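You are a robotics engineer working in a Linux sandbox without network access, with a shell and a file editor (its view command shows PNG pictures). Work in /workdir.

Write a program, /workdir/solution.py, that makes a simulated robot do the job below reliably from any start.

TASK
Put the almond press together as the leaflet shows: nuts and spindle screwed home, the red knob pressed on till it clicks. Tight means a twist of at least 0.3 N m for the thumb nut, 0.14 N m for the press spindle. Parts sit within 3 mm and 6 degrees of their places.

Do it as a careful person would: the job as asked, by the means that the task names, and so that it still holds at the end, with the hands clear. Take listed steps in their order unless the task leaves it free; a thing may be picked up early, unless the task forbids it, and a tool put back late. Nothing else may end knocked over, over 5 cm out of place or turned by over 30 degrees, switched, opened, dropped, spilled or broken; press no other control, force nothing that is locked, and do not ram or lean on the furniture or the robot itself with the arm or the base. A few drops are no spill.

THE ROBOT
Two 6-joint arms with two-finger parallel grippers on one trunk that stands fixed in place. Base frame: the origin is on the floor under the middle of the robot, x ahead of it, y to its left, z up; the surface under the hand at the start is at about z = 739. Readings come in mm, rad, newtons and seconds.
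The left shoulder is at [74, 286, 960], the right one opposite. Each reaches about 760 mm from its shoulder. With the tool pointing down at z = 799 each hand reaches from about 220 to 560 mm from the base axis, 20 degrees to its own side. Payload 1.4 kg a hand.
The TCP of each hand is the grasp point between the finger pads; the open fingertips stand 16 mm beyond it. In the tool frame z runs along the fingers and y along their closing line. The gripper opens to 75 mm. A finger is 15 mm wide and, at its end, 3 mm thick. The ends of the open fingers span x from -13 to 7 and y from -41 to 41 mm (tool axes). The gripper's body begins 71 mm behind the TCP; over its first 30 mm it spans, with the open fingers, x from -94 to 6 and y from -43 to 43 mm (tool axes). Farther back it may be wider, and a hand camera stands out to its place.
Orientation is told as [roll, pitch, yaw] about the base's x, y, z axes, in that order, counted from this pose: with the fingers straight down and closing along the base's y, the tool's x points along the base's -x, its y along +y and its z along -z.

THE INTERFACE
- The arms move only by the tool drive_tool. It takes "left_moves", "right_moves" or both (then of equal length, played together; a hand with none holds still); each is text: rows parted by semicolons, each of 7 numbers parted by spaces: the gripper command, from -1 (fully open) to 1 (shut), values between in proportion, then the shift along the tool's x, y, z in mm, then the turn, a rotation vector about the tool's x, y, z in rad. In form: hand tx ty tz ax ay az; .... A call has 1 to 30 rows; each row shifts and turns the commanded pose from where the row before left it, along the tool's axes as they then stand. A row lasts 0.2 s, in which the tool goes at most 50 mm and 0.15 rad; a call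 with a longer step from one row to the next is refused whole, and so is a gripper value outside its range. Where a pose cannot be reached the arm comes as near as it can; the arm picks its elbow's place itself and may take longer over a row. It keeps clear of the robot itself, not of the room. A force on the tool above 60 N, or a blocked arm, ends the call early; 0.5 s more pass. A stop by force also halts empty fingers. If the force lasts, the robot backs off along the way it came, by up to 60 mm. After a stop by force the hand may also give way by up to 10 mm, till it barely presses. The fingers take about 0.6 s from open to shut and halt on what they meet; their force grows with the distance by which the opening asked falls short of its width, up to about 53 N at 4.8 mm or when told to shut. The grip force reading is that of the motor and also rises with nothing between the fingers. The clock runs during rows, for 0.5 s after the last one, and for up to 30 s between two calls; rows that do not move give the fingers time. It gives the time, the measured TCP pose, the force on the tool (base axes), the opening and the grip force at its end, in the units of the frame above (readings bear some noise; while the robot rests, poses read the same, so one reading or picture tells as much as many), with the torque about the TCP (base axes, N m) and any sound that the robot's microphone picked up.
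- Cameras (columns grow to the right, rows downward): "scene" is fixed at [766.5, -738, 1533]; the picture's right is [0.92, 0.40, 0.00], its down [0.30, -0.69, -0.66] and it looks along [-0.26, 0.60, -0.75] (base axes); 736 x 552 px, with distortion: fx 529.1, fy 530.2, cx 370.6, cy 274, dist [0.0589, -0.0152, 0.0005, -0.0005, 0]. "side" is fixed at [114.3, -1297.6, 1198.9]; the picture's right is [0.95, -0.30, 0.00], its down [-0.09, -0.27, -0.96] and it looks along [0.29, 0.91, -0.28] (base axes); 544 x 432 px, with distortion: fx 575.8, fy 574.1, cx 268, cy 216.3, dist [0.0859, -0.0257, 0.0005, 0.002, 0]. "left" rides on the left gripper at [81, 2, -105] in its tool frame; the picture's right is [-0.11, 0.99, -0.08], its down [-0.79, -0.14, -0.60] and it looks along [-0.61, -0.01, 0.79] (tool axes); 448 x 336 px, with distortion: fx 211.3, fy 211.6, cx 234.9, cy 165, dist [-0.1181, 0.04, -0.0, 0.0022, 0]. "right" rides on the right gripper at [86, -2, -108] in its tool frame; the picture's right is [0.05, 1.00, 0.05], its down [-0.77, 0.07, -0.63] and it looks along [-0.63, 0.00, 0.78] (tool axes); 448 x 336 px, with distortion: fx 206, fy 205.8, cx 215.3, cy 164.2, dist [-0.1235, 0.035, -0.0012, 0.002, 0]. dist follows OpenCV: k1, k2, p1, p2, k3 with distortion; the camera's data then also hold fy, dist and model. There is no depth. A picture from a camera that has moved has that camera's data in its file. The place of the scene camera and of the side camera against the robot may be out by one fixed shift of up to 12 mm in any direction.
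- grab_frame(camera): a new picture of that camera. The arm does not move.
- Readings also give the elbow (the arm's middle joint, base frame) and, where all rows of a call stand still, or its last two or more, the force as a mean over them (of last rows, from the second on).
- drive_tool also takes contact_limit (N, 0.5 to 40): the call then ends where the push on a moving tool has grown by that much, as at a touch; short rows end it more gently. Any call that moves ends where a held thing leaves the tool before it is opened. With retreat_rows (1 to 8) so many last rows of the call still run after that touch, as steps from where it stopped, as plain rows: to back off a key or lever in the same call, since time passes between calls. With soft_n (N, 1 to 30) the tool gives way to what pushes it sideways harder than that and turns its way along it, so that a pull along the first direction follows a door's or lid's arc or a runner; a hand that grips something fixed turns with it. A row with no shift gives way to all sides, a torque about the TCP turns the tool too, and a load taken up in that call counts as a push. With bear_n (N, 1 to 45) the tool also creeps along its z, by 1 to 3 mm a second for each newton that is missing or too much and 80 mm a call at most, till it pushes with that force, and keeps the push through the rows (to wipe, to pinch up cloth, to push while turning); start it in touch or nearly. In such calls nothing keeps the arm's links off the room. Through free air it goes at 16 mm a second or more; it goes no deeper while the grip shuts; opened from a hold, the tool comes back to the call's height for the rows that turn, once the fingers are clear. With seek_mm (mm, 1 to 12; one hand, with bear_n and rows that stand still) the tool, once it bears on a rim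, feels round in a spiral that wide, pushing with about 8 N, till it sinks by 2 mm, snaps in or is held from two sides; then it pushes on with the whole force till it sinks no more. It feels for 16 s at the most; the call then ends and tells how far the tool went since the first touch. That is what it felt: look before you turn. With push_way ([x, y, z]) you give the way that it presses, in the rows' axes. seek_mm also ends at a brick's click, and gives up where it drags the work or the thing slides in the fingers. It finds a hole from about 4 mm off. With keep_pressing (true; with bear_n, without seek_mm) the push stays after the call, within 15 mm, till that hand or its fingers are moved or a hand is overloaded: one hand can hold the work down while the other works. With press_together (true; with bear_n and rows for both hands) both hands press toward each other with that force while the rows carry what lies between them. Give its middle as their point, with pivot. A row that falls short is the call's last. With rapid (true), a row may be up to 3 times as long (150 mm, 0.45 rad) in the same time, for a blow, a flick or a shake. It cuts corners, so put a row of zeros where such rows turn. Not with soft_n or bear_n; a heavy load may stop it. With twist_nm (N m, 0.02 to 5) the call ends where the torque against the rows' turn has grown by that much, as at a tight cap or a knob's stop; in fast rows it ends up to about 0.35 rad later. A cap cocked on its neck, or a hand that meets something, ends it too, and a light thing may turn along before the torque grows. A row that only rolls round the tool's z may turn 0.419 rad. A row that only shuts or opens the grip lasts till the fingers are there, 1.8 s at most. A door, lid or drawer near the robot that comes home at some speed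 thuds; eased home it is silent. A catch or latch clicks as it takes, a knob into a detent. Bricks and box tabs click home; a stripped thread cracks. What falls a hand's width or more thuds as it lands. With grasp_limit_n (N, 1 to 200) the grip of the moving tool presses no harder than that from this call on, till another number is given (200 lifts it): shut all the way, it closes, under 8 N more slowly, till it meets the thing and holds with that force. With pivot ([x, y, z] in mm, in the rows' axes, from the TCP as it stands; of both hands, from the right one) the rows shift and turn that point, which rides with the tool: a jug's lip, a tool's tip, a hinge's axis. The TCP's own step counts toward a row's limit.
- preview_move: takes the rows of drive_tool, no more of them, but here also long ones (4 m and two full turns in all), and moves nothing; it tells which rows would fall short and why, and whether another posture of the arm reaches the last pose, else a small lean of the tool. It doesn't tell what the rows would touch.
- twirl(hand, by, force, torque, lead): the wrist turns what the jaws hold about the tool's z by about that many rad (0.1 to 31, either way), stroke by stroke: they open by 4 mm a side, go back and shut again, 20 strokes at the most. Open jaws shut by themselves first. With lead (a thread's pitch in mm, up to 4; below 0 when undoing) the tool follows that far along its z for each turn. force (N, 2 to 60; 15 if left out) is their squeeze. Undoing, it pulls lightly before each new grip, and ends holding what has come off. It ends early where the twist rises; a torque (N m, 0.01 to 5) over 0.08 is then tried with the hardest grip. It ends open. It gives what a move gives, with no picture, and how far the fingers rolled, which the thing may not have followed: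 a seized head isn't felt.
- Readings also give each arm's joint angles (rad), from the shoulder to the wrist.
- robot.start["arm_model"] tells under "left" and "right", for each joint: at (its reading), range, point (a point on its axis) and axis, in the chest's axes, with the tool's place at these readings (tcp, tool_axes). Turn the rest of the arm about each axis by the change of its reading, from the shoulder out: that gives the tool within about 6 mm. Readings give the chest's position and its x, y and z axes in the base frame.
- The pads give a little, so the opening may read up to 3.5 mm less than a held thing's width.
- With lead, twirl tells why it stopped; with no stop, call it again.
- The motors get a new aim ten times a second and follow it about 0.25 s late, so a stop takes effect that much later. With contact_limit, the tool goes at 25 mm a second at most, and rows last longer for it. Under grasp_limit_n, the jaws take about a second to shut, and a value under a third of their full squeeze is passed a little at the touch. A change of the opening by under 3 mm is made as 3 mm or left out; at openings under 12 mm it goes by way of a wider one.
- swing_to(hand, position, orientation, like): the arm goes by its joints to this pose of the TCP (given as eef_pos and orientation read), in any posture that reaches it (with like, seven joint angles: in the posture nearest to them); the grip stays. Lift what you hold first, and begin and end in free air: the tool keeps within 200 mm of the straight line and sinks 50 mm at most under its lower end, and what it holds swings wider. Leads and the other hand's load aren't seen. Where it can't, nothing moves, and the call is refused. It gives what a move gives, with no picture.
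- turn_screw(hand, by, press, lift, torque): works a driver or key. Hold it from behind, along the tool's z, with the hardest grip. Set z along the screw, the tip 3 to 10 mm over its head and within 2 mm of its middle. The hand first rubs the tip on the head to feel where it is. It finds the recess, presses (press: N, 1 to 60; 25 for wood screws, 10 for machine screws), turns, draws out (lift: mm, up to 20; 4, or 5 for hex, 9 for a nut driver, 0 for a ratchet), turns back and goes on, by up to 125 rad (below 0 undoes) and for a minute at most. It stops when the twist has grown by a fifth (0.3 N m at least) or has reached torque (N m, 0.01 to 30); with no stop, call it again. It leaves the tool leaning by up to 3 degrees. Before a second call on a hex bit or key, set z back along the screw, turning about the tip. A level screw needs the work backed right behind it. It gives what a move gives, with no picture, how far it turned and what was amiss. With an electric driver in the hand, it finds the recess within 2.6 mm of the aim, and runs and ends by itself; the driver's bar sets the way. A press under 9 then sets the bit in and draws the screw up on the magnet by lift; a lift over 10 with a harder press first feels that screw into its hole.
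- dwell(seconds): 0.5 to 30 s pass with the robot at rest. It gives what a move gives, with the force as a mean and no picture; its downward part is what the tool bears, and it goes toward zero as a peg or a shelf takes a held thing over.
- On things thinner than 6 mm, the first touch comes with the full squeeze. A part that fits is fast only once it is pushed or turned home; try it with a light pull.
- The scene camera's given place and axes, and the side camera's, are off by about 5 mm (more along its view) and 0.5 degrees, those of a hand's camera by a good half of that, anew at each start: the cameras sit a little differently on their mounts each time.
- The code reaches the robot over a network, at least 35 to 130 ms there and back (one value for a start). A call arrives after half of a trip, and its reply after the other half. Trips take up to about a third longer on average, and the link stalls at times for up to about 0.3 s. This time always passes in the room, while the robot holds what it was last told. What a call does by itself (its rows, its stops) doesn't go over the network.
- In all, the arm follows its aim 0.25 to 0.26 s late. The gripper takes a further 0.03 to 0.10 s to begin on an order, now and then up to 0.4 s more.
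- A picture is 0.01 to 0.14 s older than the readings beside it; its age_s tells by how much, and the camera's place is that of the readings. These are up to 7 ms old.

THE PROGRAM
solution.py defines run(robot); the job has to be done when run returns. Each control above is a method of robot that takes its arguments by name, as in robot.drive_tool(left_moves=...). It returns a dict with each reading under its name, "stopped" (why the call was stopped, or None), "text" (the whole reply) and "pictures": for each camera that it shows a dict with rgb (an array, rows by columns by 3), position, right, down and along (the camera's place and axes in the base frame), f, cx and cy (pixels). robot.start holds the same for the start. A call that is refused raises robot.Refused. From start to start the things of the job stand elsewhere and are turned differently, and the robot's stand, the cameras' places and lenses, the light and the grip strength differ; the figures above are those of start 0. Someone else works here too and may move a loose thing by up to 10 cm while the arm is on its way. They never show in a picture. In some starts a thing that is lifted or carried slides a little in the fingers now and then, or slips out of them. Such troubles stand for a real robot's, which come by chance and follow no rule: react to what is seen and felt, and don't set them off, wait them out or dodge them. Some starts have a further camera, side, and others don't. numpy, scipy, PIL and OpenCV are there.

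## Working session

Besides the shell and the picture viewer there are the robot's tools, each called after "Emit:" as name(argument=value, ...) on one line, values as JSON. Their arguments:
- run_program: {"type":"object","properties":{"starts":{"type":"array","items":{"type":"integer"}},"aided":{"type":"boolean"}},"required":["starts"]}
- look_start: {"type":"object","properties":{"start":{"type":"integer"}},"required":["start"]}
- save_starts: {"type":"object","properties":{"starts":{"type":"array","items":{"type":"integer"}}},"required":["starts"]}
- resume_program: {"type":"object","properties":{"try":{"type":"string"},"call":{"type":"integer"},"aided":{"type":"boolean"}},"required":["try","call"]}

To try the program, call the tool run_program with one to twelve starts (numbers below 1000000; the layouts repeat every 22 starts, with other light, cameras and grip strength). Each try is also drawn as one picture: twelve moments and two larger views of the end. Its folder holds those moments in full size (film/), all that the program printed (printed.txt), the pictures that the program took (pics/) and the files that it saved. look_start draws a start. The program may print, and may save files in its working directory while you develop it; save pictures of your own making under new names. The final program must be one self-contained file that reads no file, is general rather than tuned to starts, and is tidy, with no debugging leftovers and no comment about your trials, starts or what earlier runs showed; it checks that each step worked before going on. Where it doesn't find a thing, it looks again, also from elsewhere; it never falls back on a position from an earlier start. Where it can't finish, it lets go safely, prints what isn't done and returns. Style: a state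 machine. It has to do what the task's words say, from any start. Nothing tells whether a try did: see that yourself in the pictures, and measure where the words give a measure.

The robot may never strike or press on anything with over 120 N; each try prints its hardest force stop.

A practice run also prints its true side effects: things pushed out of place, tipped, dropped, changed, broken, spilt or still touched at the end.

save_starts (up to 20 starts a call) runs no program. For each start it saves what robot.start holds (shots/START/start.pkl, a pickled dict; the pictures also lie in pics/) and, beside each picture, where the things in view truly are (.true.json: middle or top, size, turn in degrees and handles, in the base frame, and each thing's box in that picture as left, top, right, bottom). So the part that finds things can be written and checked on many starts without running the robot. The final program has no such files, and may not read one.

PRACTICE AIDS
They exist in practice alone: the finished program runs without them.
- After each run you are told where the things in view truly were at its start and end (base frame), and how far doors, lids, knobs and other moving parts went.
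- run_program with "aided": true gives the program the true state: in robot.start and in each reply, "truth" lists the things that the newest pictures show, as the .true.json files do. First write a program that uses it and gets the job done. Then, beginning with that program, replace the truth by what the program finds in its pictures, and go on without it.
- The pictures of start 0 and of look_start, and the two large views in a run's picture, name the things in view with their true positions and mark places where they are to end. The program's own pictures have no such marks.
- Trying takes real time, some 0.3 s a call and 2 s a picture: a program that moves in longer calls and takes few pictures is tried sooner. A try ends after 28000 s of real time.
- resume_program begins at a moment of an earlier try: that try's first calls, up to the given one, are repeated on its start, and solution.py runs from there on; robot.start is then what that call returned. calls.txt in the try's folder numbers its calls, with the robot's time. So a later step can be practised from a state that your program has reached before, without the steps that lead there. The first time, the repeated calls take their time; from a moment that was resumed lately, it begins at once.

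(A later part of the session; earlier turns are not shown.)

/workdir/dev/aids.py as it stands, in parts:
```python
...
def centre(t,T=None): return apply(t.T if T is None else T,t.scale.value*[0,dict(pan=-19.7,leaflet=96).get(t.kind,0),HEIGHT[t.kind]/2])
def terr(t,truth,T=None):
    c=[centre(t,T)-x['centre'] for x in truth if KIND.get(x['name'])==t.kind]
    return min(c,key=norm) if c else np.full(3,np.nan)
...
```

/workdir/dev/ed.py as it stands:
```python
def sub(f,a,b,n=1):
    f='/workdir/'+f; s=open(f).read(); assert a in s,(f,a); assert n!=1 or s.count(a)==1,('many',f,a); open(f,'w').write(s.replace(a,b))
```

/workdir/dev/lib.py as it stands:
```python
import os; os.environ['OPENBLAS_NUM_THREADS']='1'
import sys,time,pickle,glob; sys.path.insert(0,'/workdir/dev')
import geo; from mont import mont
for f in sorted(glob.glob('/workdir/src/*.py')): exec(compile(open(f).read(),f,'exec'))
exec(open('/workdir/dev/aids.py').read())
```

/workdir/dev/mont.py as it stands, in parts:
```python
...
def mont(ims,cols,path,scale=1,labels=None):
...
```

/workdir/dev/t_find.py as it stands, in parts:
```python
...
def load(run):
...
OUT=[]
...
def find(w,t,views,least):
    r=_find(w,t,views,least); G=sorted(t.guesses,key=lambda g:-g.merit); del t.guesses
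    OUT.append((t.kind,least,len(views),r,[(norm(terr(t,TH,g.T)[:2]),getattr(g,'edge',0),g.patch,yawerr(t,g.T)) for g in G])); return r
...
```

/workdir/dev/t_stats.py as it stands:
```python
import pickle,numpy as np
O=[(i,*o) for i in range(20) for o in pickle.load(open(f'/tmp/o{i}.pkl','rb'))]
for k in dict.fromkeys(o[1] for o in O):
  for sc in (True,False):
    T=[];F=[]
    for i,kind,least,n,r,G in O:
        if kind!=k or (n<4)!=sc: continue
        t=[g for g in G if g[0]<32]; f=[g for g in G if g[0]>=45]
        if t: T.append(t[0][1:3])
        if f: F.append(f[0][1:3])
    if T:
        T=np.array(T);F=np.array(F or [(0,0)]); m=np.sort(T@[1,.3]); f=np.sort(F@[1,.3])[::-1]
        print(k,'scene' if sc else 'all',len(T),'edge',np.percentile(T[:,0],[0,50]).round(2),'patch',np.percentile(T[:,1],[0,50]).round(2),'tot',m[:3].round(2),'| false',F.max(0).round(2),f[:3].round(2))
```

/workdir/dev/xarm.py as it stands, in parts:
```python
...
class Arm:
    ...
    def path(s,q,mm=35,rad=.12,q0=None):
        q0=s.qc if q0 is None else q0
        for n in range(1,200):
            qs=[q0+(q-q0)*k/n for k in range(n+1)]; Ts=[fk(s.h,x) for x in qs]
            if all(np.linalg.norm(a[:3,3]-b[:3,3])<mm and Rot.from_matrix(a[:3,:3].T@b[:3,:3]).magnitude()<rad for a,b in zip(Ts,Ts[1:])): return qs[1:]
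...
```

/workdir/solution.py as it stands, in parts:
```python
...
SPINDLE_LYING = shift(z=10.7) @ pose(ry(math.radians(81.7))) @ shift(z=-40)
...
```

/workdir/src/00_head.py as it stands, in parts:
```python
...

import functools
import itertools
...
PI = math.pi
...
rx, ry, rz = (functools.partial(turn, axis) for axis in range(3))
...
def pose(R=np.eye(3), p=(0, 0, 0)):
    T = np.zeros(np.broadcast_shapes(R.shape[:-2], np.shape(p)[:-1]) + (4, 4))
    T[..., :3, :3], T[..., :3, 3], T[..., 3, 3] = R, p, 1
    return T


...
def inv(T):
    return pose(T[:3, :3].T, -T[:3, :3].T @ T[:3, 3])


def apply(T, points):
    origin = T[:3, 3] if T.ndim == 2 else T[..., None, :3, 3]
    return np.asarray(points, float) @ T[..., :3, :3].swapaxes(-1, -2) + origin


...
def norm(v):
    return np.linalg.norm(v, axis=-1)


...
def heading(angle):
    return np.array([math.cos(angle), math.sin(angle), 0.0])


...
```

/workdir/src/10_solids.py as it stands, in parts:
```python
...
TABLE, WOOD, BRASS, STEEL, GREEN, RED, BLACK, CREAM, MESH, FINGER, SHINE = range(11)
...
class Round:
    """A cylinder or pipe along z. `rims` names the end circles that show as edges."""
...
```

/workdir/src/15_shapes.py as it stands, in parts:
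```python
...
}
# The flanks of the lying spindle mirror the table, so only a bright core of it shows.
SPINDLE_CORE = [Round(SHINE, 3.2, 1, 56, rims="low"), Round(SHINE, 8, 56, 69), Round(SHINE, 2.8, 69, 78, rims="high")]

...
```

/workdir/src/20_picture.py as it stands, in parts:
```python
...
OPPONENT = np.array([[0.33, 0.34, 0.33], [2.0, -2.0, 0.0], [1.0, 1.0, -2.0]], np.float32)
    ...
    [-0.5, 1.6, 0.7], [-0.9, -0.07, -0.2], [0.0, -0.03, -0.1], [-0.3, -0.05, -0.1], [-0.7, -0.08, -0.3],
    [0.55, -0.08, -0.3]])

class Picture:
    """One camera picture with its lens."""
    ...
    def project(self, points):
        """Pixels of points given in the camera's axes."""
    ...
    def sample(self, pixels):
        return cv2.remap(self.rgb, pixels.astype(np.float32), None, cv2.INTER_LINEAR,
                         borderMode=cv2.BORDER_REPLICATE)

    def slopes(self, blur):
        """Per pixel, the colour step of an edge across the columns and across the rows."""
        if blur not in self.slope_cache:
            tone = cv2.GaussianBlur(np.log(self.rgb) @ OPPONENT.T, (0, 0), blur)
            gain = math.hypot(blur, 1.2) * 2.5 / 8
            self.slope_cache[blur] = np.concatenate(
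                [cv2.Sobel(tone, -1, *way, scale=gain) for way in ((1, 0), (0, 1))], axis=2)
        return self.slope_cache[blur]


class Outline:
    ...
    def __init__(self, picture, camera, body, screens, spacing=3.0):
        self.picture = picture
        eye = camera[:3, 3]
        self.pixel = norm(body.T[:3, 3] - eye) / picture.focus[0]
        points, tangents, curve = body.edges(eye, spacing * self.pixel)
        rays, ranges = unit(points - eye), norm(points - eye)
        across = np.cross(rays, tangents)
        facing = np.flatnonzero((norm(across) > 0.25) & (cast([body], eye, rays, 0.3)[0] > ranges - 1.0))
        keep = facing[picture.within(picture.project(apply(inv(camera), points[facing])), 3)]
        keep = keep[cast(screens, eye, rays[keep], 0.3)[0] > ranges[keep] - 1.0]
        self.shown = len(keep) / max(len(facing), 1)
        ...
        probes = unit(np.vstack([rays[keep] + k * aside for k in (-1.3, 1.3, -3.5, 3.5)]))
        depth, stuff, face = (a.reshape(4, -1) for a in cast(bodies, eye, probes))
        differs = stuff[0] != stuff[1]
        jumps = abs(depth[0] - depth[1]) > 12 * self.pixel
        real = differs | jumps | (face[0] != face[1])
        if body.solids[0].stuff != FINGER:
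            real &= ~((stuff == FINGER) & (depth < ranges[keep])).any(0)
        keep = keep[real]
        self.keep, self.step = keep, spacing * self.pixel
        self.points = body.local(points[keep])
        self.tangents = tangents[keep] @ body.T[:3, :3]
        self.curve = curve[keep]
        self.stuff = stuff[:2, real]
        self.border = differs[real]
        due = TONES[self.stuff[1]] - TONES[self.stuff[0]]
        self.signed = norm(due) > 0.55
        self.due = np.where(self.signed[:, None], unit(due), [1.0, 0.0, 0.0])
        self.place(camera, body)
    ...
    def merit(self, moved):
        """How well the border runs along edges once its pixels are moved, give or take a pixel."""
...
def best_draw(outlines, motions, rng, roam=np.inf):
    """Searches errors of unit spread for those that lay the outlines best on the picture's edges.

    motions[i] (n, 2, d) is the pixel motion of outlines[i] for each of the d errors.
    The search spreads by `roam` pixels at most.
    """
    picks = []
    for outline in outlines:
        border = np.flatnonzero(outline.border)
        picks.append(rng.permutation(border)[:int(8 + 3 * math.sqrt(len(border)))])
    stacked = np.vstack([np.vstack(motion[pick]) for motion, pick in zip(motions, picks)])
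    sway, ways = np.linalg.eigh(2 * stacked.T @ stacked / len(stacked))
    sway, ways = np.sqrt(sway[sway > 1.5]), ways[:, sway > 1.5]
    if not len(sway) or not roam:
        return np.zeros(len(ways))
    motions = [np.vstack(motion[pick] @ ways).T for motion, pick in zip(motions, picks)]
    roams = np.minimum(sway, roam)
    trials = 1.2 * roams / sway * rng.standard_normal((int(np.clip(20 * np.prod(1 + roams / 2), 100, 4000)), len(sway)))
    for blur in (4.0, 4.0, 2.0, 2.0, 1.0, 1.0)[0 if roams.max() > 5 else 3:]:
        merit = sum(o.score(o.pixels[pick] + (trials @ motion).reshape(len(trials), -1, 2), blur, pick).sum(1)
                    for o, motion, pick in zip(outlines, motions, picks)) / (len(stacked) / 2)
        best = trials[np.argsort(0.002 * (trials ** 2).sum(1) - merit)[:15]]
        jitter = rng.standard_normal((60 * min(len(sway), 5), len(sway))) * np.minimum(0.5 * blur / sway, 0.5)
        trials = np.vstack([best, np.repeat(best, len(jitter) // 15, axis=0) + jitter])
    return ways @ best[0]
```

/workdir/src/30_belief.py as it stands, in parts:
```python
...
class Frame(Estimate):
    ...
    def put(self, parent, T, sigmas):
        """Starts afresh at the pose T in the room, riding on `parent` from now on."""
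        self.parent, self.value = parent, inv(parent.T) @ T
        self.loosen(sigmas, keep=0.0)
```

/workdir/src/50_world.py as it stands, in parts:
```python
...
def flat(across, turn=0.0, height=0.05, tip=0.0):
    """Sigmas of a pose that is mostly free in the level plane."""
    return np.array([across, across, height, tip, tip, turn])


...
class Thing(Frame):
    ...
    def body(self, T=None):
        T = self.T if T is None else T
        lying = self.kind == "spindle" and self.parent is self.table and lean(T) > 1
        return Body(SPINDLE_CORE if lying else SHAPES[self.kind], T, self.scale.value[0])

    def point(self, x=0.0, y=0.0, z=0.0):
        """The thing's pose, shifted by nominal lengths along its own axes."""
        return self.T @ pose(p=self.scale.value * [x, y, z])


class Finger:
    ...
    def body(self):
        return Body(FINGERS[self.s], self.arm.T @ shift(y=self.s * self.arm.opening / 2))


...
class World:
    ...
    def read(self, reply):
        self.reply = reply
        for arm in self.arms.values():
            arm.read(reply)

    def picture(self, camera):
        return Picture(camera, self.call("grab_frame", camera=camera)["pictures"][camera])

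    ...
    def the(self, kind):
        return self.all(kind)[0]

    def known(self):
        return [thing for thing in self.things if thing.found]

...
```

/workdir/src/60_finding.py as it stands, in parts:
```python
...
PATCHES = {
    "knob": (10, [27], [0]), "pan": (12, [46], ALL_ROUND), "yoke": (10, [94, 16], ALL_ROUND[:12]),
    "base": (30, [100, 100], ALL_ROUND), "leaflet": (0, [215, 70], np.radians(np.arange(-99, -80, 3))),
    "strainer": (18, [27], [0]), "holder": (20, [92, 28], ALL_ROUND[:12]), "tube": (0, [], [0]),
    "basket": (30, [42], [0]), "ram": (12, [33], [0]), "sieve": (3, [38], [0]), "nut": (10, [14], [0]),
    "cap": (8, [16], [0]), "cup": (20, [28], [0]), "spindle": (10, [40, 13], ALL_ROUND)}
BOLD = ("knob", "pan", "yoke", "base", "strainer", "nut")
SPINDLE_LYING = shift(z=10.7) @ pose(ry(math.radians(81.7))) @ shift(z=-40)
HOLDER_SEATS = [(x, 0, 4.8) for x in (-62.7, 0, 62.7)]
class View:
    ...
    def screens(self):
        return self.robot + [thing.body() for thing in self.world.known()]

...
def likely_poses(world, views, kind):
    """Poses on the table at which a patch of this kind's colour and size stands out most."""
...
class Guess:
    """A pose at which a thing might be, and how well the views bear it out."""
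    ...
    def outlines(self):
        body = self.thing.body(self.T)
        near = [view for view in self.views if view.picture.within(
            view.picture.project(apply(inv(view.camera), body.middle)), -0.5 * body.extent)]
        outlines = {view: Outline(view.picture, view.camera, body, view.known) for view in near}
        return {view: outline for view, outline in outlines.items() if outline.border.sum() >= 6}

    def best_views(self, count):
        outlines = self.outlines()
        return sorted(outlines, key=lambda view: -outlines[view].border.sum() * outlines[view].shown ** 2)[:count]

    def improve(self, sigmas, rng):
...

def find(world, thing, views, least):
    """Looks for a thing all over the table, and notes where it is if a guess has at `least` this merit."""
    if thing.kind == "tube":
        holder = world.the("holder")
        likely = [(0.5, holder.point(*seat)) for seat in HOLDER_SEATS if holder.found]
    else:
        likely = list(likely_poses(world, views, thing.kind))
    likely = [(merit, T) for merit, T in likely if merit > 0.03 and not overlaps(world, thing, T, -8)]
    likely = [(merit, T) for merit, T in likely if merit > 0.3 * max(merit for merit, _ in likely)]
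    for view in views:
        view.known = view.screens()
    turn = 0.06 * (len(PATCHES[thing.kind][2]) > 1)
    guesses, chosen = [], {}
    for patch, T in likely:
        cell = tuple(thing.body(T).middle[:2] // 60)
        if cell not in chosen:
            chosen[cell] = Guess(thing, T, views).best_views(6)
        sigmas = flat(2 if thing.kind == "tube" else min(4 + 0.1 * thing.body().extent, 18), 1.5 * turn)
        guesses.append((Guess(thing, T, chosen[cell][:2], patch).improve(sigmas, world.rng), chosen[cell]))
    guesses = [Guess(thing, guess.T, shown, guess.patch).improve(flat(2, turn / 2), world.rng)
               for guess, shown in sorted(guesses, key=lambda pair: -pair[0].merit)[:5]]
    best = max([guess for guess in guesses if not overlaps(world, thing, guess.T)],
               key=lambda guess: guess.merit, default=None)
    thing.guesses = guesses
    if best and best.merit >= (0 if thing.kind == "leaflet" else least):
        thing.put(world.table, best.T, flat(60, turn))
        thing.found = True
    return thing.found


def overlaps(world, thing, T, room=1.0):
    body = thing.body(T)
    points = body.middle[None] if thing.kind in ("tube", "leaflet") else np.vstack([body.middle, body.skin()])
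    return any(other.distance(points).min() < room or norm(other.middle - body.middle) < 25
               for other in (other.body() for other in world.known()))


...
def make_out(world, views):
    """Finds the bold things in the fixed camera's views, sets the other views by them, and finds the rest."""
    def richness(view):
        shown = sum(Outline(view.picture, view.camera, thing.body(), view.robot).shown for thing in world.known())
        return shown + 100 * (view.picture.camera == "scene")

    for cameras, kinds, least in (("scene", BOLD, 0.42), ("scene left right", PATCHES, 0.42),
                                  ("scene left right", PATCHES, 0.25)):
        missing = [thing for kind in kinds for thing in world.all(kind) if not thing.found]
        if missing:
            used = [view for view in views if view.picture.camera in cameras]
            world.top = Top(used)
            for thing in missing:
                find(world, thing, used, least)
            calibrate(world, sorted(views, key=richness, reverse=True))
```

View /workdir/v/a.png

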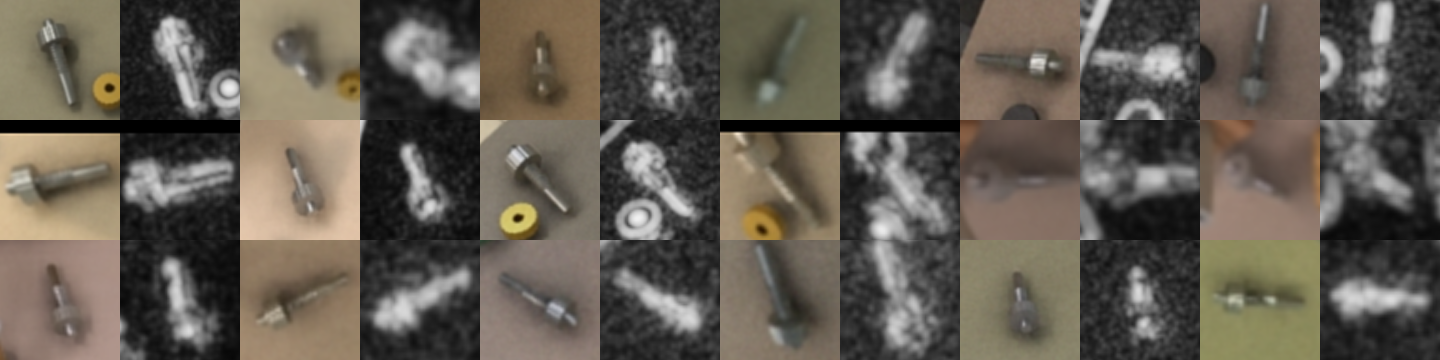

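```bash
cd /workdir && cat > /tmp/t.py <<'E'
exec(open('/workdir/dev/lib.py').read())
for i in range(20):
    w,V,TH=pickle.load(open(f'/tmp/d{i}.pkl','rb')); V=[v for v in V if v.picture.camera!='side'][:-1]; t=w.the('spindle'); t.found=False
    x=[x for x in TH if x['name']=='press spindle'][0]; 
    near=sorted([o for o in w.known() if o.kind not in('holder','leaflet')],key=lambda o:norm(o.at-x['centre']))[:3]; off=np.mean([terr(o,TH) for o in near],0)
    T=pose(rz(np.radians(x['yaw']+125)),[*(x['centre']+off)[:2],w.level])@SPINDLE_LYING
    for v in V: v.known=v.screens()
    g=Guess(t,T,V); print(i,end=' ')
    for v in g.best_views(2):
        c=v.picture.project(apply(inv(v.camera),centre(t,T))); tone=np.log(v.picture.rgb)@OPPONENT.T; u,r=np.rint(c).astype(int)
        tb=np.median(tone[max(r-20,0):r+20,max(u-20,0):u+20].reshape(-1,3),0); print(tb[1:],(tone[r-1:r+2,u-1:u+2].mean((0,1))-tb),end=' | ')
    print()
E
python3 /tmp/t.py -1
```

```text
0 [0.22 0.56] [ 0.24 -0.13 -0.28] | [0.17 0.41] [-0.21 -0.07 -0.2 ] | 
1 [0.09 0.44] [-0.14 -0.09 -0.28] | [0.14 0.46] [-0.26 -0.09 -0.32] | 
2 [0.36 0.74] [ 0.28 -0.2  -0.4 ] | [0.02 0.47] [-0.09 -0.13 -0.26] | 
3 [0.28 0.4 ] [-0.22 -0.23 -0.24] | [0.25 0.3 ] [-0.26 -0.16 -0.12] | 
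4 [0.14 0.3 ] [-0.   -0.07 -0.24] | [0.12 0.36] [ 0.03 -0.05 -0.24] | 
5 [0.23 0.55] [-0.3  -0.18 -0.3 ] | [0.25 0.42] [-0.1  -0.16 -0.27] | 
6 [0.11 0.26] [ 0.07 -0.08 -0.12] | [0.23 0.52] [ 0.13 -0.09 -0.15] | 
7 [0.13 0.25] [-0.25 -0.03 -0.12] | [-0.    0.28] [-0.25 -0.04 -0.16] | 
8 [0.05 0.45] [-0.06  0.01 -0.19] | [0.01 0.32] [ 0.04 -0.02 -0.25] | 
9 [0.02 0.45] [-0.18 -0.06 -0.23] | [0.02 0.43] [ 0.07 -0.06 -0.25] | 
10 [0.11 0.31] [-0.3  -0.12 -0.28] | [-0.02  0.2 ] [-0.14 -0.13 -0.28] | 
11 [0.07 0.18] [-0.09 -0.08 -0.13] | [0.07 0.19] [-0.13 -0.04 -0.11] | 
12 [0.34 0.85] [ 0.08 -0.22 -0.41] | [0.36 0.56] [-0.07 -0.09 -0.27] | 
13 [0.08 0.54] [ 0.31 -0.11 -0.51] | [0.08 0.58] [-0.06 -0.09 -0.41] | 
14 [0.31 0.34] [ 0.01 -0.14 -0.22] | [0.32 0.36] [-0.11 -0.09 -0.18] | 
15 [0.25 0.47] [ 0.   -0.09 -0.32] | [0.19 0.56] [-0.1  -0.06 -0.26] | 
16 [0.31 0.31] [-0.06 -0.14 -0.16] | [0.29 0.54] [-0.19 -0.11 -0.15] | 
17 [0.18 0.2 ] [-0.23 -0.14 -0.17] | [0.15 0.29] [-0.27 -0.2  -0.25] | 
18 [-0.04  0.27] [-0.03 -0.07 -0.25] | [0.27 0.41] [-0.13 -0.12 -0.3 ] | 
19 [0.08 0.42] [ 0.06 -0.03 -0.4 ] | [0.03 0.72] [-0.31 -0.04 -0.29] | 
```

```bash
cd /workdir && python3 - <<'E'
import sys,re; sys.path.insert(0,'/workdir/dev')
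from ed import sub
f='src/20_picture.py'
sub(f,'[0.55, -0.08, -0.3]])','[0.7, 0.0, 0.0]])')
sub(f,'''    def slopes(self, blur):''','''    @functools.cached_property
    def greyness(self):
        """The same view, with lightness standing for lack of tint. Polished steel stands out in it."""
        twin = copy.copy(self)
        tint = cv2.GaussianBlur(np.log(self.rgb) @ OPPONENT.T @ np.float32([0, 1.1, 2.7]), (0, 0), 0.5)
        twin.rgb, twin.slope_cache = np.dstack([np.exp(-tint)] * 3), {}
        return twin

    def slopes(self, blur):''')
sub(f,'''        self.picture = picture
        eye =''','''        self.picture = picture.greyness if body.solids[0].stuff == SHINE else picture
        eye =''')
sub(f,'''        self.keep, self.step = keep, spacing * self.pixel
''','')
sub('src/00_head.py','import functools','import copy\nimport functools')
sub('src/15_shapes.py','only a bright core','only a grey core')
sub('src/15_shapes.py','[Round(SHINE, 3.2, 1, 56, rims="low"), Round(SHINE, 8, 56, 69), Round(SHINE, 2.8, 69, 78, rims="high")]','[Round(SHINE, 4.5, 0, 56, rims="low"), Round(SHINE, 10.5, 56, 69), Round(SHINE, 3.5, 69, 79, rims="high")]')
E
cat > /tmp/t2.py <<'E'
__name__='x'; exec(open('/workdir/dev/t_find.py').read())
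for i in range(int(sys.argv[1]),20,2):
    w,V,TH=pickle.load(open(f'/tmp/d{i}.pkl','rb')); V=[v for v in V if v.picture.camera!='side']; t=w.the('spindle'); t.found=False
    find(w,t,V,.25); print(i,[(round(g[0]),round(float(g[1]),2),round(np.degrees(g[3]))) for g in OUT[-1][4][:3]])
E
(python3 /tmp/t2.py 0 & python3 /tmp/t2.py 1; wait) | sort -n | paste - -
```

```text
0 [(5, 0.34, 127), (7, 0.12, 110), (6, 0.08, 57)]	1 [(4, 0.39, 127), (4, 0.39, 126), (4, 0.41, 127)]
2 [(8, 0.33, 124), (402, 0.12, 115), (413, 0.1, 59)]	3 [(10, 0.4, 126), (11, 0.39, 124), (13, 0.39, 127)]
4 [(1, 0.46, 125), (2, 0.44, 127), (1, 0.46, 127)]	5 [(3, 0.45, 125), (3, 0.45, 124), (4, 0.44, 124)]
6 [(7, 0.11, 96), (8, 0.1, 99), (8, 0.07, 94)]	7 [(2, 0.37, 126), (10, 0.12, 111), (44, 0.08, 128)]
8 [(7, 0.32, 127), (5, 0.33, 124), (6, 0.29, 130)]	9 [(11, 0.38, 127), (10, 0.17, 67), (11, 0.13, 113)]
10 [(2, 0.38, 128), (5, 0.34, 133), (4, 0.26, 119)]	11 [(3, 0.34, 127), (1, 0.32, 126), (4, 0.32, 126)]
12 [(5, 0.47, 127), (4, 0.47, 125), (5, 0.39, 131)]	13 [(8, 0.43, 128), (6, 0.35, 132), (8, 0.26, 117)]
14 [(7, 0.33, 175), (8, 0.27, 19), (8, 0.22, 170)]	15 [(3, 0.39, 106), (3, 0.38, 107), (4, 0.32, 104)]
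16 [(294, 0.08, 136), (165, 0.07, 87), (37, -0.05, 59)]	17 [(2, 0.41, 127), (2, 0.38, 126), (3, 0.26, 119)]
18 [(1, 0.45, 126), (3, 0.44, 125), (4, 0.18, 57)]	19 [(4, 0.37, 128), (2, 0.37, 131), (2, 0.37, 131)]
```

```bash
cd /workdir && python3 - <<'E'
import sys,re; sys.path.insert(0,'/workdir/dev')
from ed import sub
f='src/20_picture.py'
sub(f,'''        twin.rgb, twin.slope_cache = np.dstack([np.exp(-tint)] * 3), {}
''','''        usual = cv2.medianBlur(np.uint8(np.clip(50 + 50 * tint, 0, 255)), 81) / np.float32(50) - 1
        twin.rgb, twin.slope_cache = np.dstack([np.exp(np.clip(usual - tint, -0.1, 1.0))] * 3), {}
''')
E
(python3 /tmp/t2.py 0 & python3 /tmp/t2.py 1; wait) | sort -n | cut -d')' -f1,2 | paste - - - -
cat > /tmp/t.py <<'E'
exec(open('/workdir/dev/lib.py').read())
ims=[]
for i,k in ((4,'cup'),(9,'cup'),(6,'spindle'),(16,'spindle')):
    w,V,TH=pickle.load(open(f'/tmp/d{i}.pkl','rb')); V=[v for v in V if v.picture.camera!='side']; t=w.the(k); t.found=False
    L=sorted(likely_poses(w,V,k),key=lambda p:-p[0])
    print(i,k,[(round(float(m),2),int(norm(terr(t,TH,T))),int(overlaps(w,t,T,-8))) for m,T in L[:8]])
    m,T=min(L,key=lambda p:norm(terr(t,TH,p[1])))
    for v in V: v.known=v.screens()
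    g=Guess(t,T,V); O=g.outlines()
    for v in (g.best_views(6)*6)[:6]:
        c=v.picture.project(apply(inv(v.camera),centre(t,T))); z=O[v].pixel*1.1; M=np.array([[z,0,100-z*c[0]],[0,z,100-z*c[1]]])
        im=cv2.warpAffine(np.uint8(np.clip(v.picture.rgb-12,0,255)),M,(200,200),flags=cv2.INTER_CUBIC)
        for u in O[v].pixels: cv2.circle(im,tuple(np.rint(M@[*u,1]).astype(int)),0,(0,255,255),-1)
        ims.append(im)
mont(ims,6,'/workdir/v/a.png')
E
python3 /tmp/t.py
```

```text
0 [(5, 0.37, 125), (8, 0.1, 110	1 [(3, 0.39, 127), (4, 0.38, 126	2 [(8, 0.34, 124), (424, 0.11, 119	3 [(10, 0.4, 124), (10, 0.39, 126
4 [(1, 0.48, 125), (2, 0.45, 127	5 [(3, 0.45, 124), (3, 0.45, 124	6 [(6, 0.17, 98), (4, 0.16, 96	7 [(2, 0.36, 126), (7, 0.24, 65
8 [(7, 0.31, 127), (6, 0.34, 125	9 [(11, 0.39, 127), (10, 0.15, 67	10 [(2, 0.39, 129), (5, 0.34, 133	11 [(4, 0.34, 125), (4, 0.33, 126
12 [(5, 0.47, 127), (4, 0.45, 125	13 [(8, 0.41, 128), (6, 0.35, 132	14 [(7, 0.31, 175), (8, 0.26, 19	15 [(3, 0.39, 108), (3, 0.38, 108
16 [(5, 0.16, 121), (165, 0.12, 87	17 [(3, 0.41, 126), (2, 0.38, 126	18 [(1, 0.44, 126), (3, 0.44, 126	19 [(2, 0.38, 131), (3, 0.37, 125
4 cup [(0.23, 407, 0), (0.18, 5, 0), (0.15, 165, 1), (0.13, 424, 0), (0.12, 168, 0), (0.09, 202, 0), (0.09, 240, 0), (0.08, 281, 0)]
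9 cup [(0.26, 578, 0), (0.25, 30, 0), (0.18, 364, 1), (0.13, 127, 1), (0.1, 545, 0), (0.08, 540, 0), (0.08, 211, 0), (0.07, 190, 0)]
6 spindle [(0.29, 417, 0), (0.29, 417, 0), (0.28, 413, 0), (0.28, 412, 0), (0.27, 3, 0), (0.26, 3, 0), (0.25, 3, 0), (0.25, 3, 0)]
16 spindle [(0.31, 9, 0), (0.31, 8, 0), (0.31, 9, 0), (0.31, 8, 0), (0.27, 13, 0), (0.27, 12, 0), (0.25, 8, 0), (0.25, 8, 0)]
```

View /workdir/v/a.png

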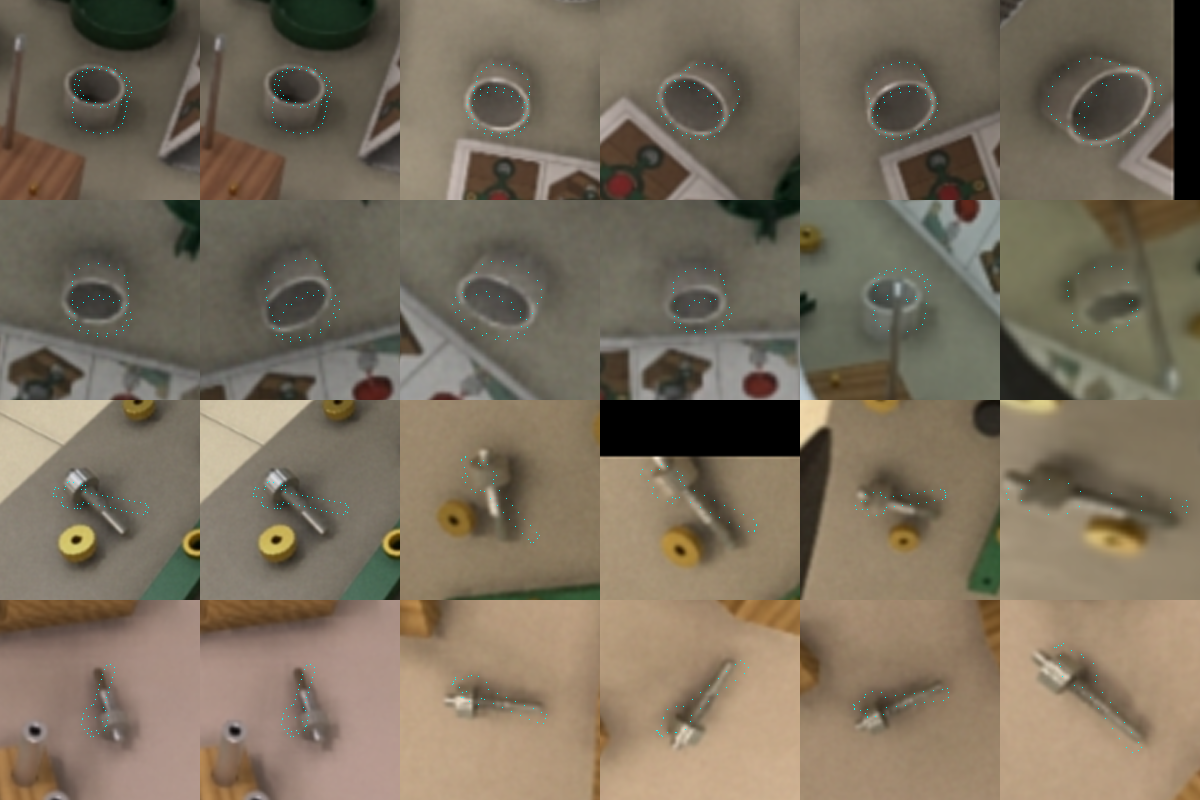

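```bash
cd /workdir && python3 - <<'E'
import sys,re; sys.path.insert(0,'/workdir/dev')
from ed import sub
s=open('src/20_picture.py').read(); a=s.index('    def greyness'); b=s.index('    def slopes')
s=s[:a]+'''    def sheen(self):
        """The same view, with lightness standing for glints and for lack of tint. Polished steel stands out in it."""
        twin, tones = copy.copy(self), np.log(self.rgb) @ OPPONENT.T
        light, tint = tones[..., 0].copy(), cv2.GaussianBlur(tones @ np.float32([0, 1.1, 2.7]), (0, 0), 0.5)
        usual = cv2.medianBlur(np.uint8(np.clip(50 + 50 * tint, 0, 255)), 81) / np.float32(50) - 1
        glints = cv2.GaussianBlur(abs(light - cv2.GaussianBlur(light, (0, 0), 1.3)), (0, 0), 1.1)
        sheen = np.clip(usual - tint, -0.1, 1.0) + 0.7 * glints / (glints + 0.03)
        twin.rgb, twin.slope_cache = np.dstack([np.exp(sheen)] * 3), {}
        return twin

'''+s[b:]
open('src/20_picture.py','w').write(s.replace('picture.greyness','picture.sheen'))
sub('src/15_shapes.py','[Round(SHINE, 4.5, 0, 56, rims="low"), Round(SHINE, 10.5, 56, 69), Round(SHINE, 3.5, 69, 79, rims="high")]','[Round(SHINE, 5.5, -1, 55, rims="low"), Round(SHINE, 12, 55, 70), Round(SHINE, 4.5, 70, 80, rims="high")]')
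E
(python3 /tmp/t2.py 0 & python3 /tmp/t2.py 1; wait) | sort -n | cut -d')' -f1,2 | paste - - - -
cat > /tmp/t.py <<'E'
exec(open('/workdir/dev/lib.py').read())
ims=[]
for i in (4,9,12,3):
    w,V,TH=pickle.load(open(f'/tmp/d{i}.pkl','rb')); V=[v for v in V if v.picture.camera!='side'][:-1]; t=w.the('leaflet'); t.found=False
    for v in V: v.known=v.screens()
    g=Guess(t,t.T,V); O=g.outlines()
    for v in [V[0],V[3]]:
        c=v.picture.project(apply(inv(v.camera),centre(t))); z=O[v].pixel*.6; M=np.array([[z,0,175-z*c[0]],[0,z,175-z*c[1]]])
        im=cv2.warpAffine(np.uint8(np.clip(v.picture.rgb-12,0,255)),M,(350,350),flags=cv2.INTER_CUBIC)
        for u in O[v].pixels: cv2.circle(im,tuple(np.rint(M@[*u,1]).astype(int)),1,(0,255,255),-1)
        ims.append(im)
mont(ims,4,'/workdir/v/a.png')
E
python3 /tmp/t.py
```

```text
0 [(5, 0.4, 125), (6, 0.19, 110	1 [(4, 0.42, 124), (6, 0.37, 128	2 [(9, 0.36, 131), (9, 0.34, 131	3 [(8, 0.4, 125), (8, 0.37, 122
4 [(2, 0.48, 126), (1, 0.49, 124	5 [(5, 0.46, 124), (4, 0.44, 120	6 [(7, 0.22, 99), (8, 0.17, 97	7 [(2, 0.38, 127), (3, 0.29, 66
8 [(7, 0.35, 130), (10, 0.37, 122	9 [(10, 0.39, 127), (9, 0.23, 67	10 [(2, 0.41, 129), (4, 0.39, 133	11 [(4, 0.33, 129), (4, 0.33, 124
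12 [(5, 0.51, 127), (4, 0.49, 125	13 [(6, 0.44, 127), (8, 0.43, 129	14 [(8, 0.36, 175), (7, 0.27, 19	15 [(5, 0.39, 110), (4, 0.37, 111
16 [(6, 0.35, 121), (9, 0.27, 136	17 [(3, 0.43, 127), (1, 0.41, 128	18 [(3, 0.46, 125), (298, 0.21, 58	19 [(2, 0.42, 123), (3, 0.4, 127
```

View /workdir/v/a.png

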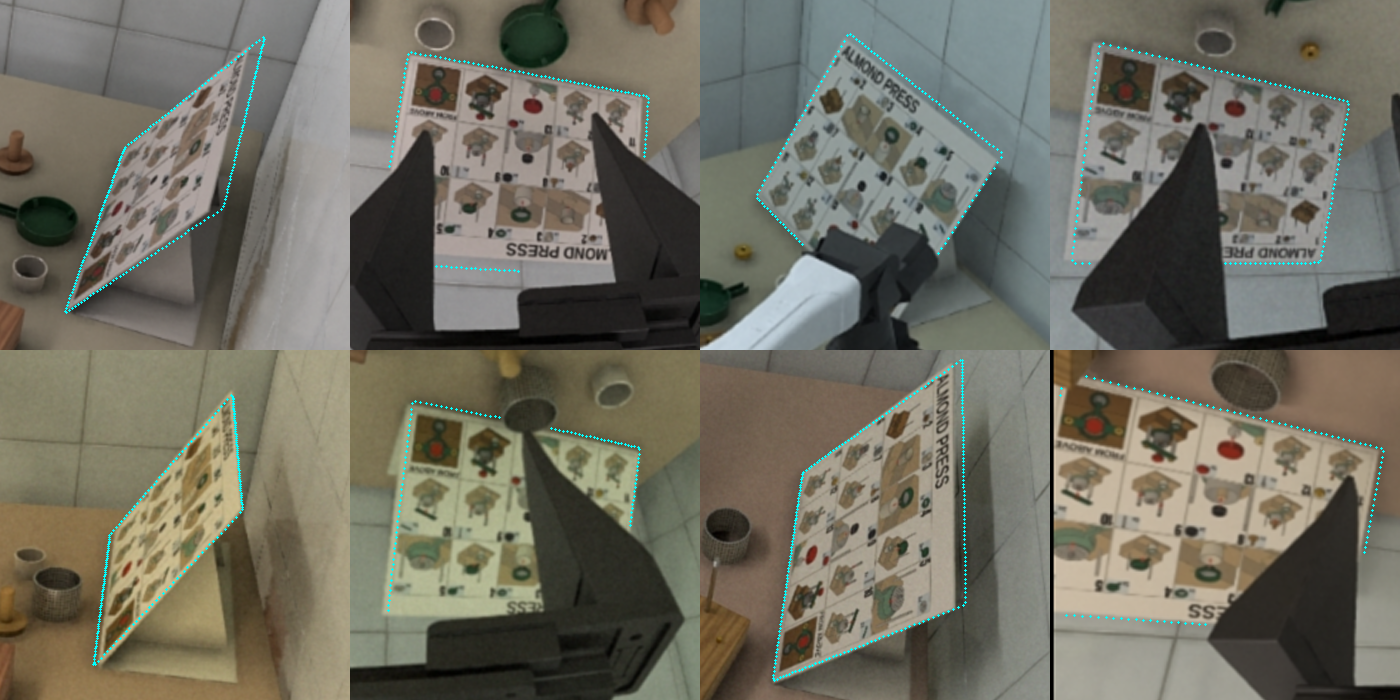

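```bash
cd /workdir && cat > /tmp/t.py <<'E'
__name__='x'; exec(open('/workdir/dev/t_find.py').read())
for i in (4,9):
    print([[(round(g[0]),round(float(g[1]),2)) for g in o[4]] for o in pickle.load(open(f'/tmp/o{i}.pkl','rb')) if o[0]=='cup'])
    w,V,TH=pickle.load(open(f'/tmp/d{i}.pkl','rb')); V=[v for v in V if v.picture.camera!='side']; t=w.the('cup')
    for k in range(3):
        t.found=False; find(w,t,V,.25); print(i,t.found,[(round(g[0]),round(float(g[1]),2)) for g in OUT[-1][4]])
E
python3 /tmp/t.py
```

```text
[[(4, 0.34), (174, 0.17), (184, 0.12), (232, 0.1), (424, 0.03)], [(290, 0.27), (179, 0.14), (230, 0.1), (195, 0.08), (30, 0.05)]]
4 False [(175, 0.16), (286, 0.13), (195, 0.08), (238, 0.08), (26, 0.04)]
4 True [(4, 0.33), (177, 0.16), (283, 0.11), (236, 0.08), (196, 0.08)]
4 True [(1, 0.36), (177, 0.15), (179, 0.14), (282, 0.12), (233, 0.09)]
[[(49, 0.15), (356, 0.17), (561, 0.07), (551, 0.06), (229, -0.09)], [(49, 0.15), (557, 0.05), (559, 0.06), (532, 0.01), (236, -0.02)]]
9 False [(50, 0.16), (574, 0.11), (561, 0.04), (547, 0.06), (240, 0.02)]
9 False [(51, 0.16), (565, 0.13), (560, 0.06), (245, 0.08), (557, 0.05)]
9 True [(8, 0.35), (558, 0.04), (552, 0.05), (243, 0.05), (556, 0.03)]
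```

```bash
cd /workdir && python3 - <<'E'
import sys,re; sys.path.insert(0,'/workdir/dev')
from ed import sub
f='src/20_picture.py'
sub(f,'''    trials = 1.2 * roams / sway * rng.standard_normal((int(np.clip(20 * np.prod(1 + roams / 2), 100, 4000)), len(sway)))
    for blur in (4.0, 4.0, 2.0, 2.0, 1.0, 1.0)[0 if roams.max() > 5 else 3:]:''','''    crowd = np.prod(1 + roams / 2)
    trials = 1.2 * roams / sway * rng.standard_normal((int(np.clip(60 * crowd, 100, 4000)), len(sway)))
    for blur in (4.0, 4.0, 2.0, 2.0, 1.0, 1.0)[0 if crowd > 100 else 2 if crowd > 20 else 4:]:''')
sub('src/60_finding.py','min(4 + 0.1 * thing.body().extent, 18)','min(7 + 0.1 * thing.body().extent, 18)')
sub('src/60_finding.py','''("scene left right", PATCHES, 0.42),''','''("scene left right", PATCHES, 0.36),''')
sub('src/60_finding.py','PATCHES, 0.25)','PATCHES, 0.26)')
E
(python3 dev/t_find.py $(seq 0 2 19) & python3 dev/t_find.py $(seq 1 2 19); wait) 2>&1 | sort -n | grep -v "missing .. wrong ..$"; python3 dev/t_stats.py | grep " all" | cut -d' ' -f1,3- | sed 's/edge.*tot//'
```

```text
7 26s ds 0.001 z -2.8 err [-2.  2.] [40.4 62.2] leaf [17. 20.] Qmin 0.45 missing ['ram'] wrong ['basket']
9 30s ds 0.007 z -6.9 err [10.  0.] [1.1 2.8] leaf [nan nan] Qmin 0.84 missing ['cup'] wrong []
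pan 4  [0.71 0.74 0.78] | false [0 0] [0.]
yoke 1  [0.44] | false [0 0] [0.]
base 9  [0.34 0.35 0.41] | false [0.12 0.27] [0.17 0.17 0.14]
strainer 1  [0.49] | false [-0.19  0.06] [-0.18]
nut 4  [0.41 0.49 0.56] | false [0 0] [0.]
leaflet 6  [0.27 0.53 0.56] | false [0.28 0.36] [0.33 0.2 ]
holder 20  [0.46 0.46 0.48] | false [0.35 0.28] [0.42 0.22 0.18]
tube 42  [0.32 0.32 0.35] | false [-0.01  0.5 ] [0.14 0.14 0.14]
basket 20  [0.33 0.46 0.49] | false [0.29 0.38] [0.41 0.34 0.33]
ram 21  [0.43 0.54 0.54] | false [0.09 0.19] [0.14 0.06 0.05]
sieve 20  [0.53 0.62 0.63] | false [0.66 0.32] [0.71 0.49 0.44]
cap 20  [0.74 0.75 0.76] | false [0.29 0.43] [0.35 0.26 0.22]
cup 19  [0.41 0.42 0.43] | false [0.4  0.34] [0.43 0.41 0.37]
spindle 21  [0.31 0.33 0.42] | false [0.22 0.3 ] [0.3  0.28 0.25]
```

```bash
cd /workdir && python3 - <<'E'
import sys,re; sys.path.insert(0,'/workdir/dev')
from ed import sub
f='src/60_finding.py'
sub(f,'''    "basket": (30, [42], [0]), "ram": (12, [33], [0]), "sieve": (3, [38], [0]), "nut": (10, [14], [0]),
    "cap": (8, [16], [0]), "cup"''','''    "ram": (12, [33], [0]), "nut": (10, [14], [0]), "cap": (8, [16], [0]), "sieve": (3, [38], [0]),
    "basket": (30, [42], [0]), "cup"''')
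sub(f,'min(7 + 0.1 * thing.body().extent, 18)','min(9 + 0.15 * thing.body().extent, 18)')
sub(f,'(0 if thing.kind == "leaflet" else least)','least + CRISPNESS.get(thing.kind, 0)')
sub(f,'SPINDLE_LYING =','CRISPNESS = {"leaflet": -1, "base": -0.05, "cap": 0.2, "knob": 0.1, "pan": 0.1, "sieve": 0.12, "basket": 0.06}\nSPINDLE_LYING =')
E
(python3 dev/t_find.py $(seq 0 2 19) & python3 dev/t_find.py $(seq 1 2 19); wait) 2>&1 | sort -n | grep -v "missing .. wrong ..$"
```

```text
9 32s ds 0.007 z -6.9 err [10.  0.] [1.1 2.9] leaf [nan nan] Qmin 0.83 missing ['cup'] wrong []
```

```bash
cd /workdir && python3 - <<'E'
import sys,re; sys.path.insert(0,'/workdir/dev')
from ed import sub
s=open('src/60_finding.py').read(); a=s.index('def find('); b=s.index('def overlaps')
s=s[:a]+'''def find(world, thing, views, least):
    """Looks for a thing all over the table, and notes where it is if a guess has at `least` this merit."""
    rng, holder = world.rng, world.the("holder")
    turn = 0.06 * (len(PATCHES[thing.kind][2]) > 1)
    if thing.kind == "tube":
        likely, doubt = [(0.5, holder.point(*seat)) for seat in HOLDER_SEATS if holder.found], flat(2)
    else:
        likely, doubt = list(likely_poses(world, views, thing.kind)), flat(16, 1.5 * turn) if turn else flat(7)
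    likely = [(patch, T) for patch, T in likely if patch > 0.03 and not overlaps(world, thing, T, -8)]
    likely = [(patch, T) for patch, T in likely if patch > 0.3 * max(patch for patch, _ in likely)]
    if doubt[0] == 7:
        likely += [(patch, pose(p=16 * heading(k * PI / 2)) @ T) for patch, T in likely[:2] for k in range(4)]
    for view in views:
        view.known = view.screens()
    guesses, chosen = [], {}
    for patch, T in likely:
        cell = tuple(thing.body(T).middle[:2] // 60)
        if cell not in chosen:
            chosen[cell] = Guess(thing, T, views).best_views(6)
        guesses.append((Guess(thing, T, chosen[cell][:2], patch).improve(doubt, rng), chosen[cell]))
    guesses = [pair for pair in guesses if not overlaps(world, thing, pair[0].T)]
    guesses = [Guess(thing, guess.T, shown, guess.patch).improve(flat(2, turn / 2), rng)
               for guess, shown in sorted(guesses, key=lambda pair: -pair[0].merit)[:5]]
    best = max(guesses, key=lambda guess: guess.merit, default=None)
    thing.guesses = guesses
    if best and best.merit >= least + CRISPNESS.get(thing.kind, 0):
        thing.put(world.table, best.T, flat(60, turn))
        thing.found = True
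    return thing.found


'''+s[b:]
s=s.replace('''    if doubt[0] == 7:
''','''    if not turn and thing.kind != "tube":
''').replace('room=1.0','room=-2.0')
open('src/60_finding.py','w').write(s)
E
(python3 dev/t_find.py $(seq 0 2 19) & python3 dev/t_find.py $(seq 1 2 19); wait) > /tmp/find.txt 2>&1 &
python3 - <<'E'
import pickle,cv2,numpy as np,sys
sys.path.insert(0,'/workdir/dev')
import glob; print(glob.glob('/workdir/v/*'))
E
```

```text
['/workdir/v/sc0.png', '/workdir/v/sc1.png', '/workdir/v/a.png', '/workdir/v/sc4.png', '/workdir/v/sc3.png', '/workdir/v/sc2.png', '/workdir/v/b.png']
```

```bash
cd /workdir
sleep 200; sort -n /tmp/find.txt | grep -v "missing .. wrong ..$"; wc -l /tmp/find.txt; cat > /tmp/t.py <<'E'
exec(open('/workdir/dev/lib.py').read())
ims=[]
for i in (6,8,12,1):
    w,V,TH=pickle.load(open(f'/tmp/d{i}.pkl','rb')); V=[v for v in V if v.picture.camera!='side'][:-1]; t=w.the('pan'); t.found=False
    for v in V: v.known=v.screens()
    g=Guess(t,t.T,V)
    for v in g.best_views(3):
        P=np.stack(np.meshgrid(np.arange(-55,55,.5),-np.arange(-55,55,.5),[8.]),-1)[:,:,0]
        im=v.picture.sample(np.ascontiguousarray(v.picture.project(apply(inv(v.camera)@t.T,P*w.size))))
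        ims.append(np.uint8(np.clip((im-12)*2.5,0,255)))
mont(ims,6,'/workdir/v/a.png')
E
python3 /tmp/t.py; cut -c1-170 runs/004_start11/printed.txt | tail -12
```

```text
7 26s ds 0.002 z -3.3 err [-2.  2.] [1.2 1. ] leaf [  2. -11.] Qmin 0.83 missing ['basket'] wrong []
20 /tmp/find.txt
push [516.8, -211.8, 790.4] [-0.001, -0.204, 0.084] F [-9.6, -4.0, 1.1] [0.23, -0.13, 0.02] open 0.0 42.0 dq [-14 -28  21 -24 -17 -10] None
push [517.9, -201.4, 792.6] [-0.026, -0.206, 0.075] F [-10.4, -6.1, 2.5] [0.39, -0.06, 0.04] open 0.0 42.7 dq [-27 -35  25 -19   9 -13] None
push [520.0, -183.1, 794.3] [-0.016, -0.211, 0.064] F [-9.8, -6.6, 2.5] [0.26, -0.07, -0.02] open 0.0 42.1 dq [-34 -38  26 -23  41 -11] None
push [521.7, -161.2, 794.7] [-0.011, -0.213, 0.07] F [-10.7, -8.8, 1.2] [0.44, -0.1, -0.06] open 0.0 42.3 dq [-33 -34  18 -20  33 -15] None
push [521.6, -141.8, 794.9] [-0.009, -0.208, 0.072] F [-9.7, -6.1, 1.5] [0.17, -0.03, 0.0] open 0.0 42.0 dq [-34 -32  12 -13  31 -16] None
push [521.1, -119.3, 795.3] [-0.007, -0.211, 0.075] F [-10.6, -7.3, 1.3] [0.2, -0.05, -0.01] open 0.0 42.4 dq [-30 -38  22 -18  28 -15] None
push [521.5, -100.3, 795.9] [-0.008, -0.211, 0.072] F [-11.5, -9.4, 2.0] [0.31, 0.0, -0.01] open 0.0 42.2 dq [-31 -40  23 -18  23 -15] None
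push [523.6, -80.2, 797.0] [-0.01, -0.21, 0.07] F [-10.7, -9.8, 1.5] [0.31, -0.06, 0.01] open 0.0 42.5 dq [-31 -31   0  -3  34 -12] None
push [523.0, -61.5, 796.9] [-0.01, -0.208, 0.071] F [-12.3, -10.3, 1.1] [0.29, -0.07, -0.01] open 0.0 42.7 dq [-33 -35  10  -4  34 -14] None
push [523.9, -42.2, 794.1] [-0.01, -0.206, 0.07] F [-10.5, -9.8, 0.2] [0.25, -0.06, 0.04] open 0.0 42.7 dq [-34 -29   9  -8  33 -14] None
unreachable [516.  -8. 789.] None
push [523.9, -42.2, 794.1] [-0.01, -0.206, 0.07] F [-10.5, -9.8, 0.2] [0.25, -0.06, 0.04] open 0.0 42.7 dq [-34 -29   9  -8  33 -14] None
```

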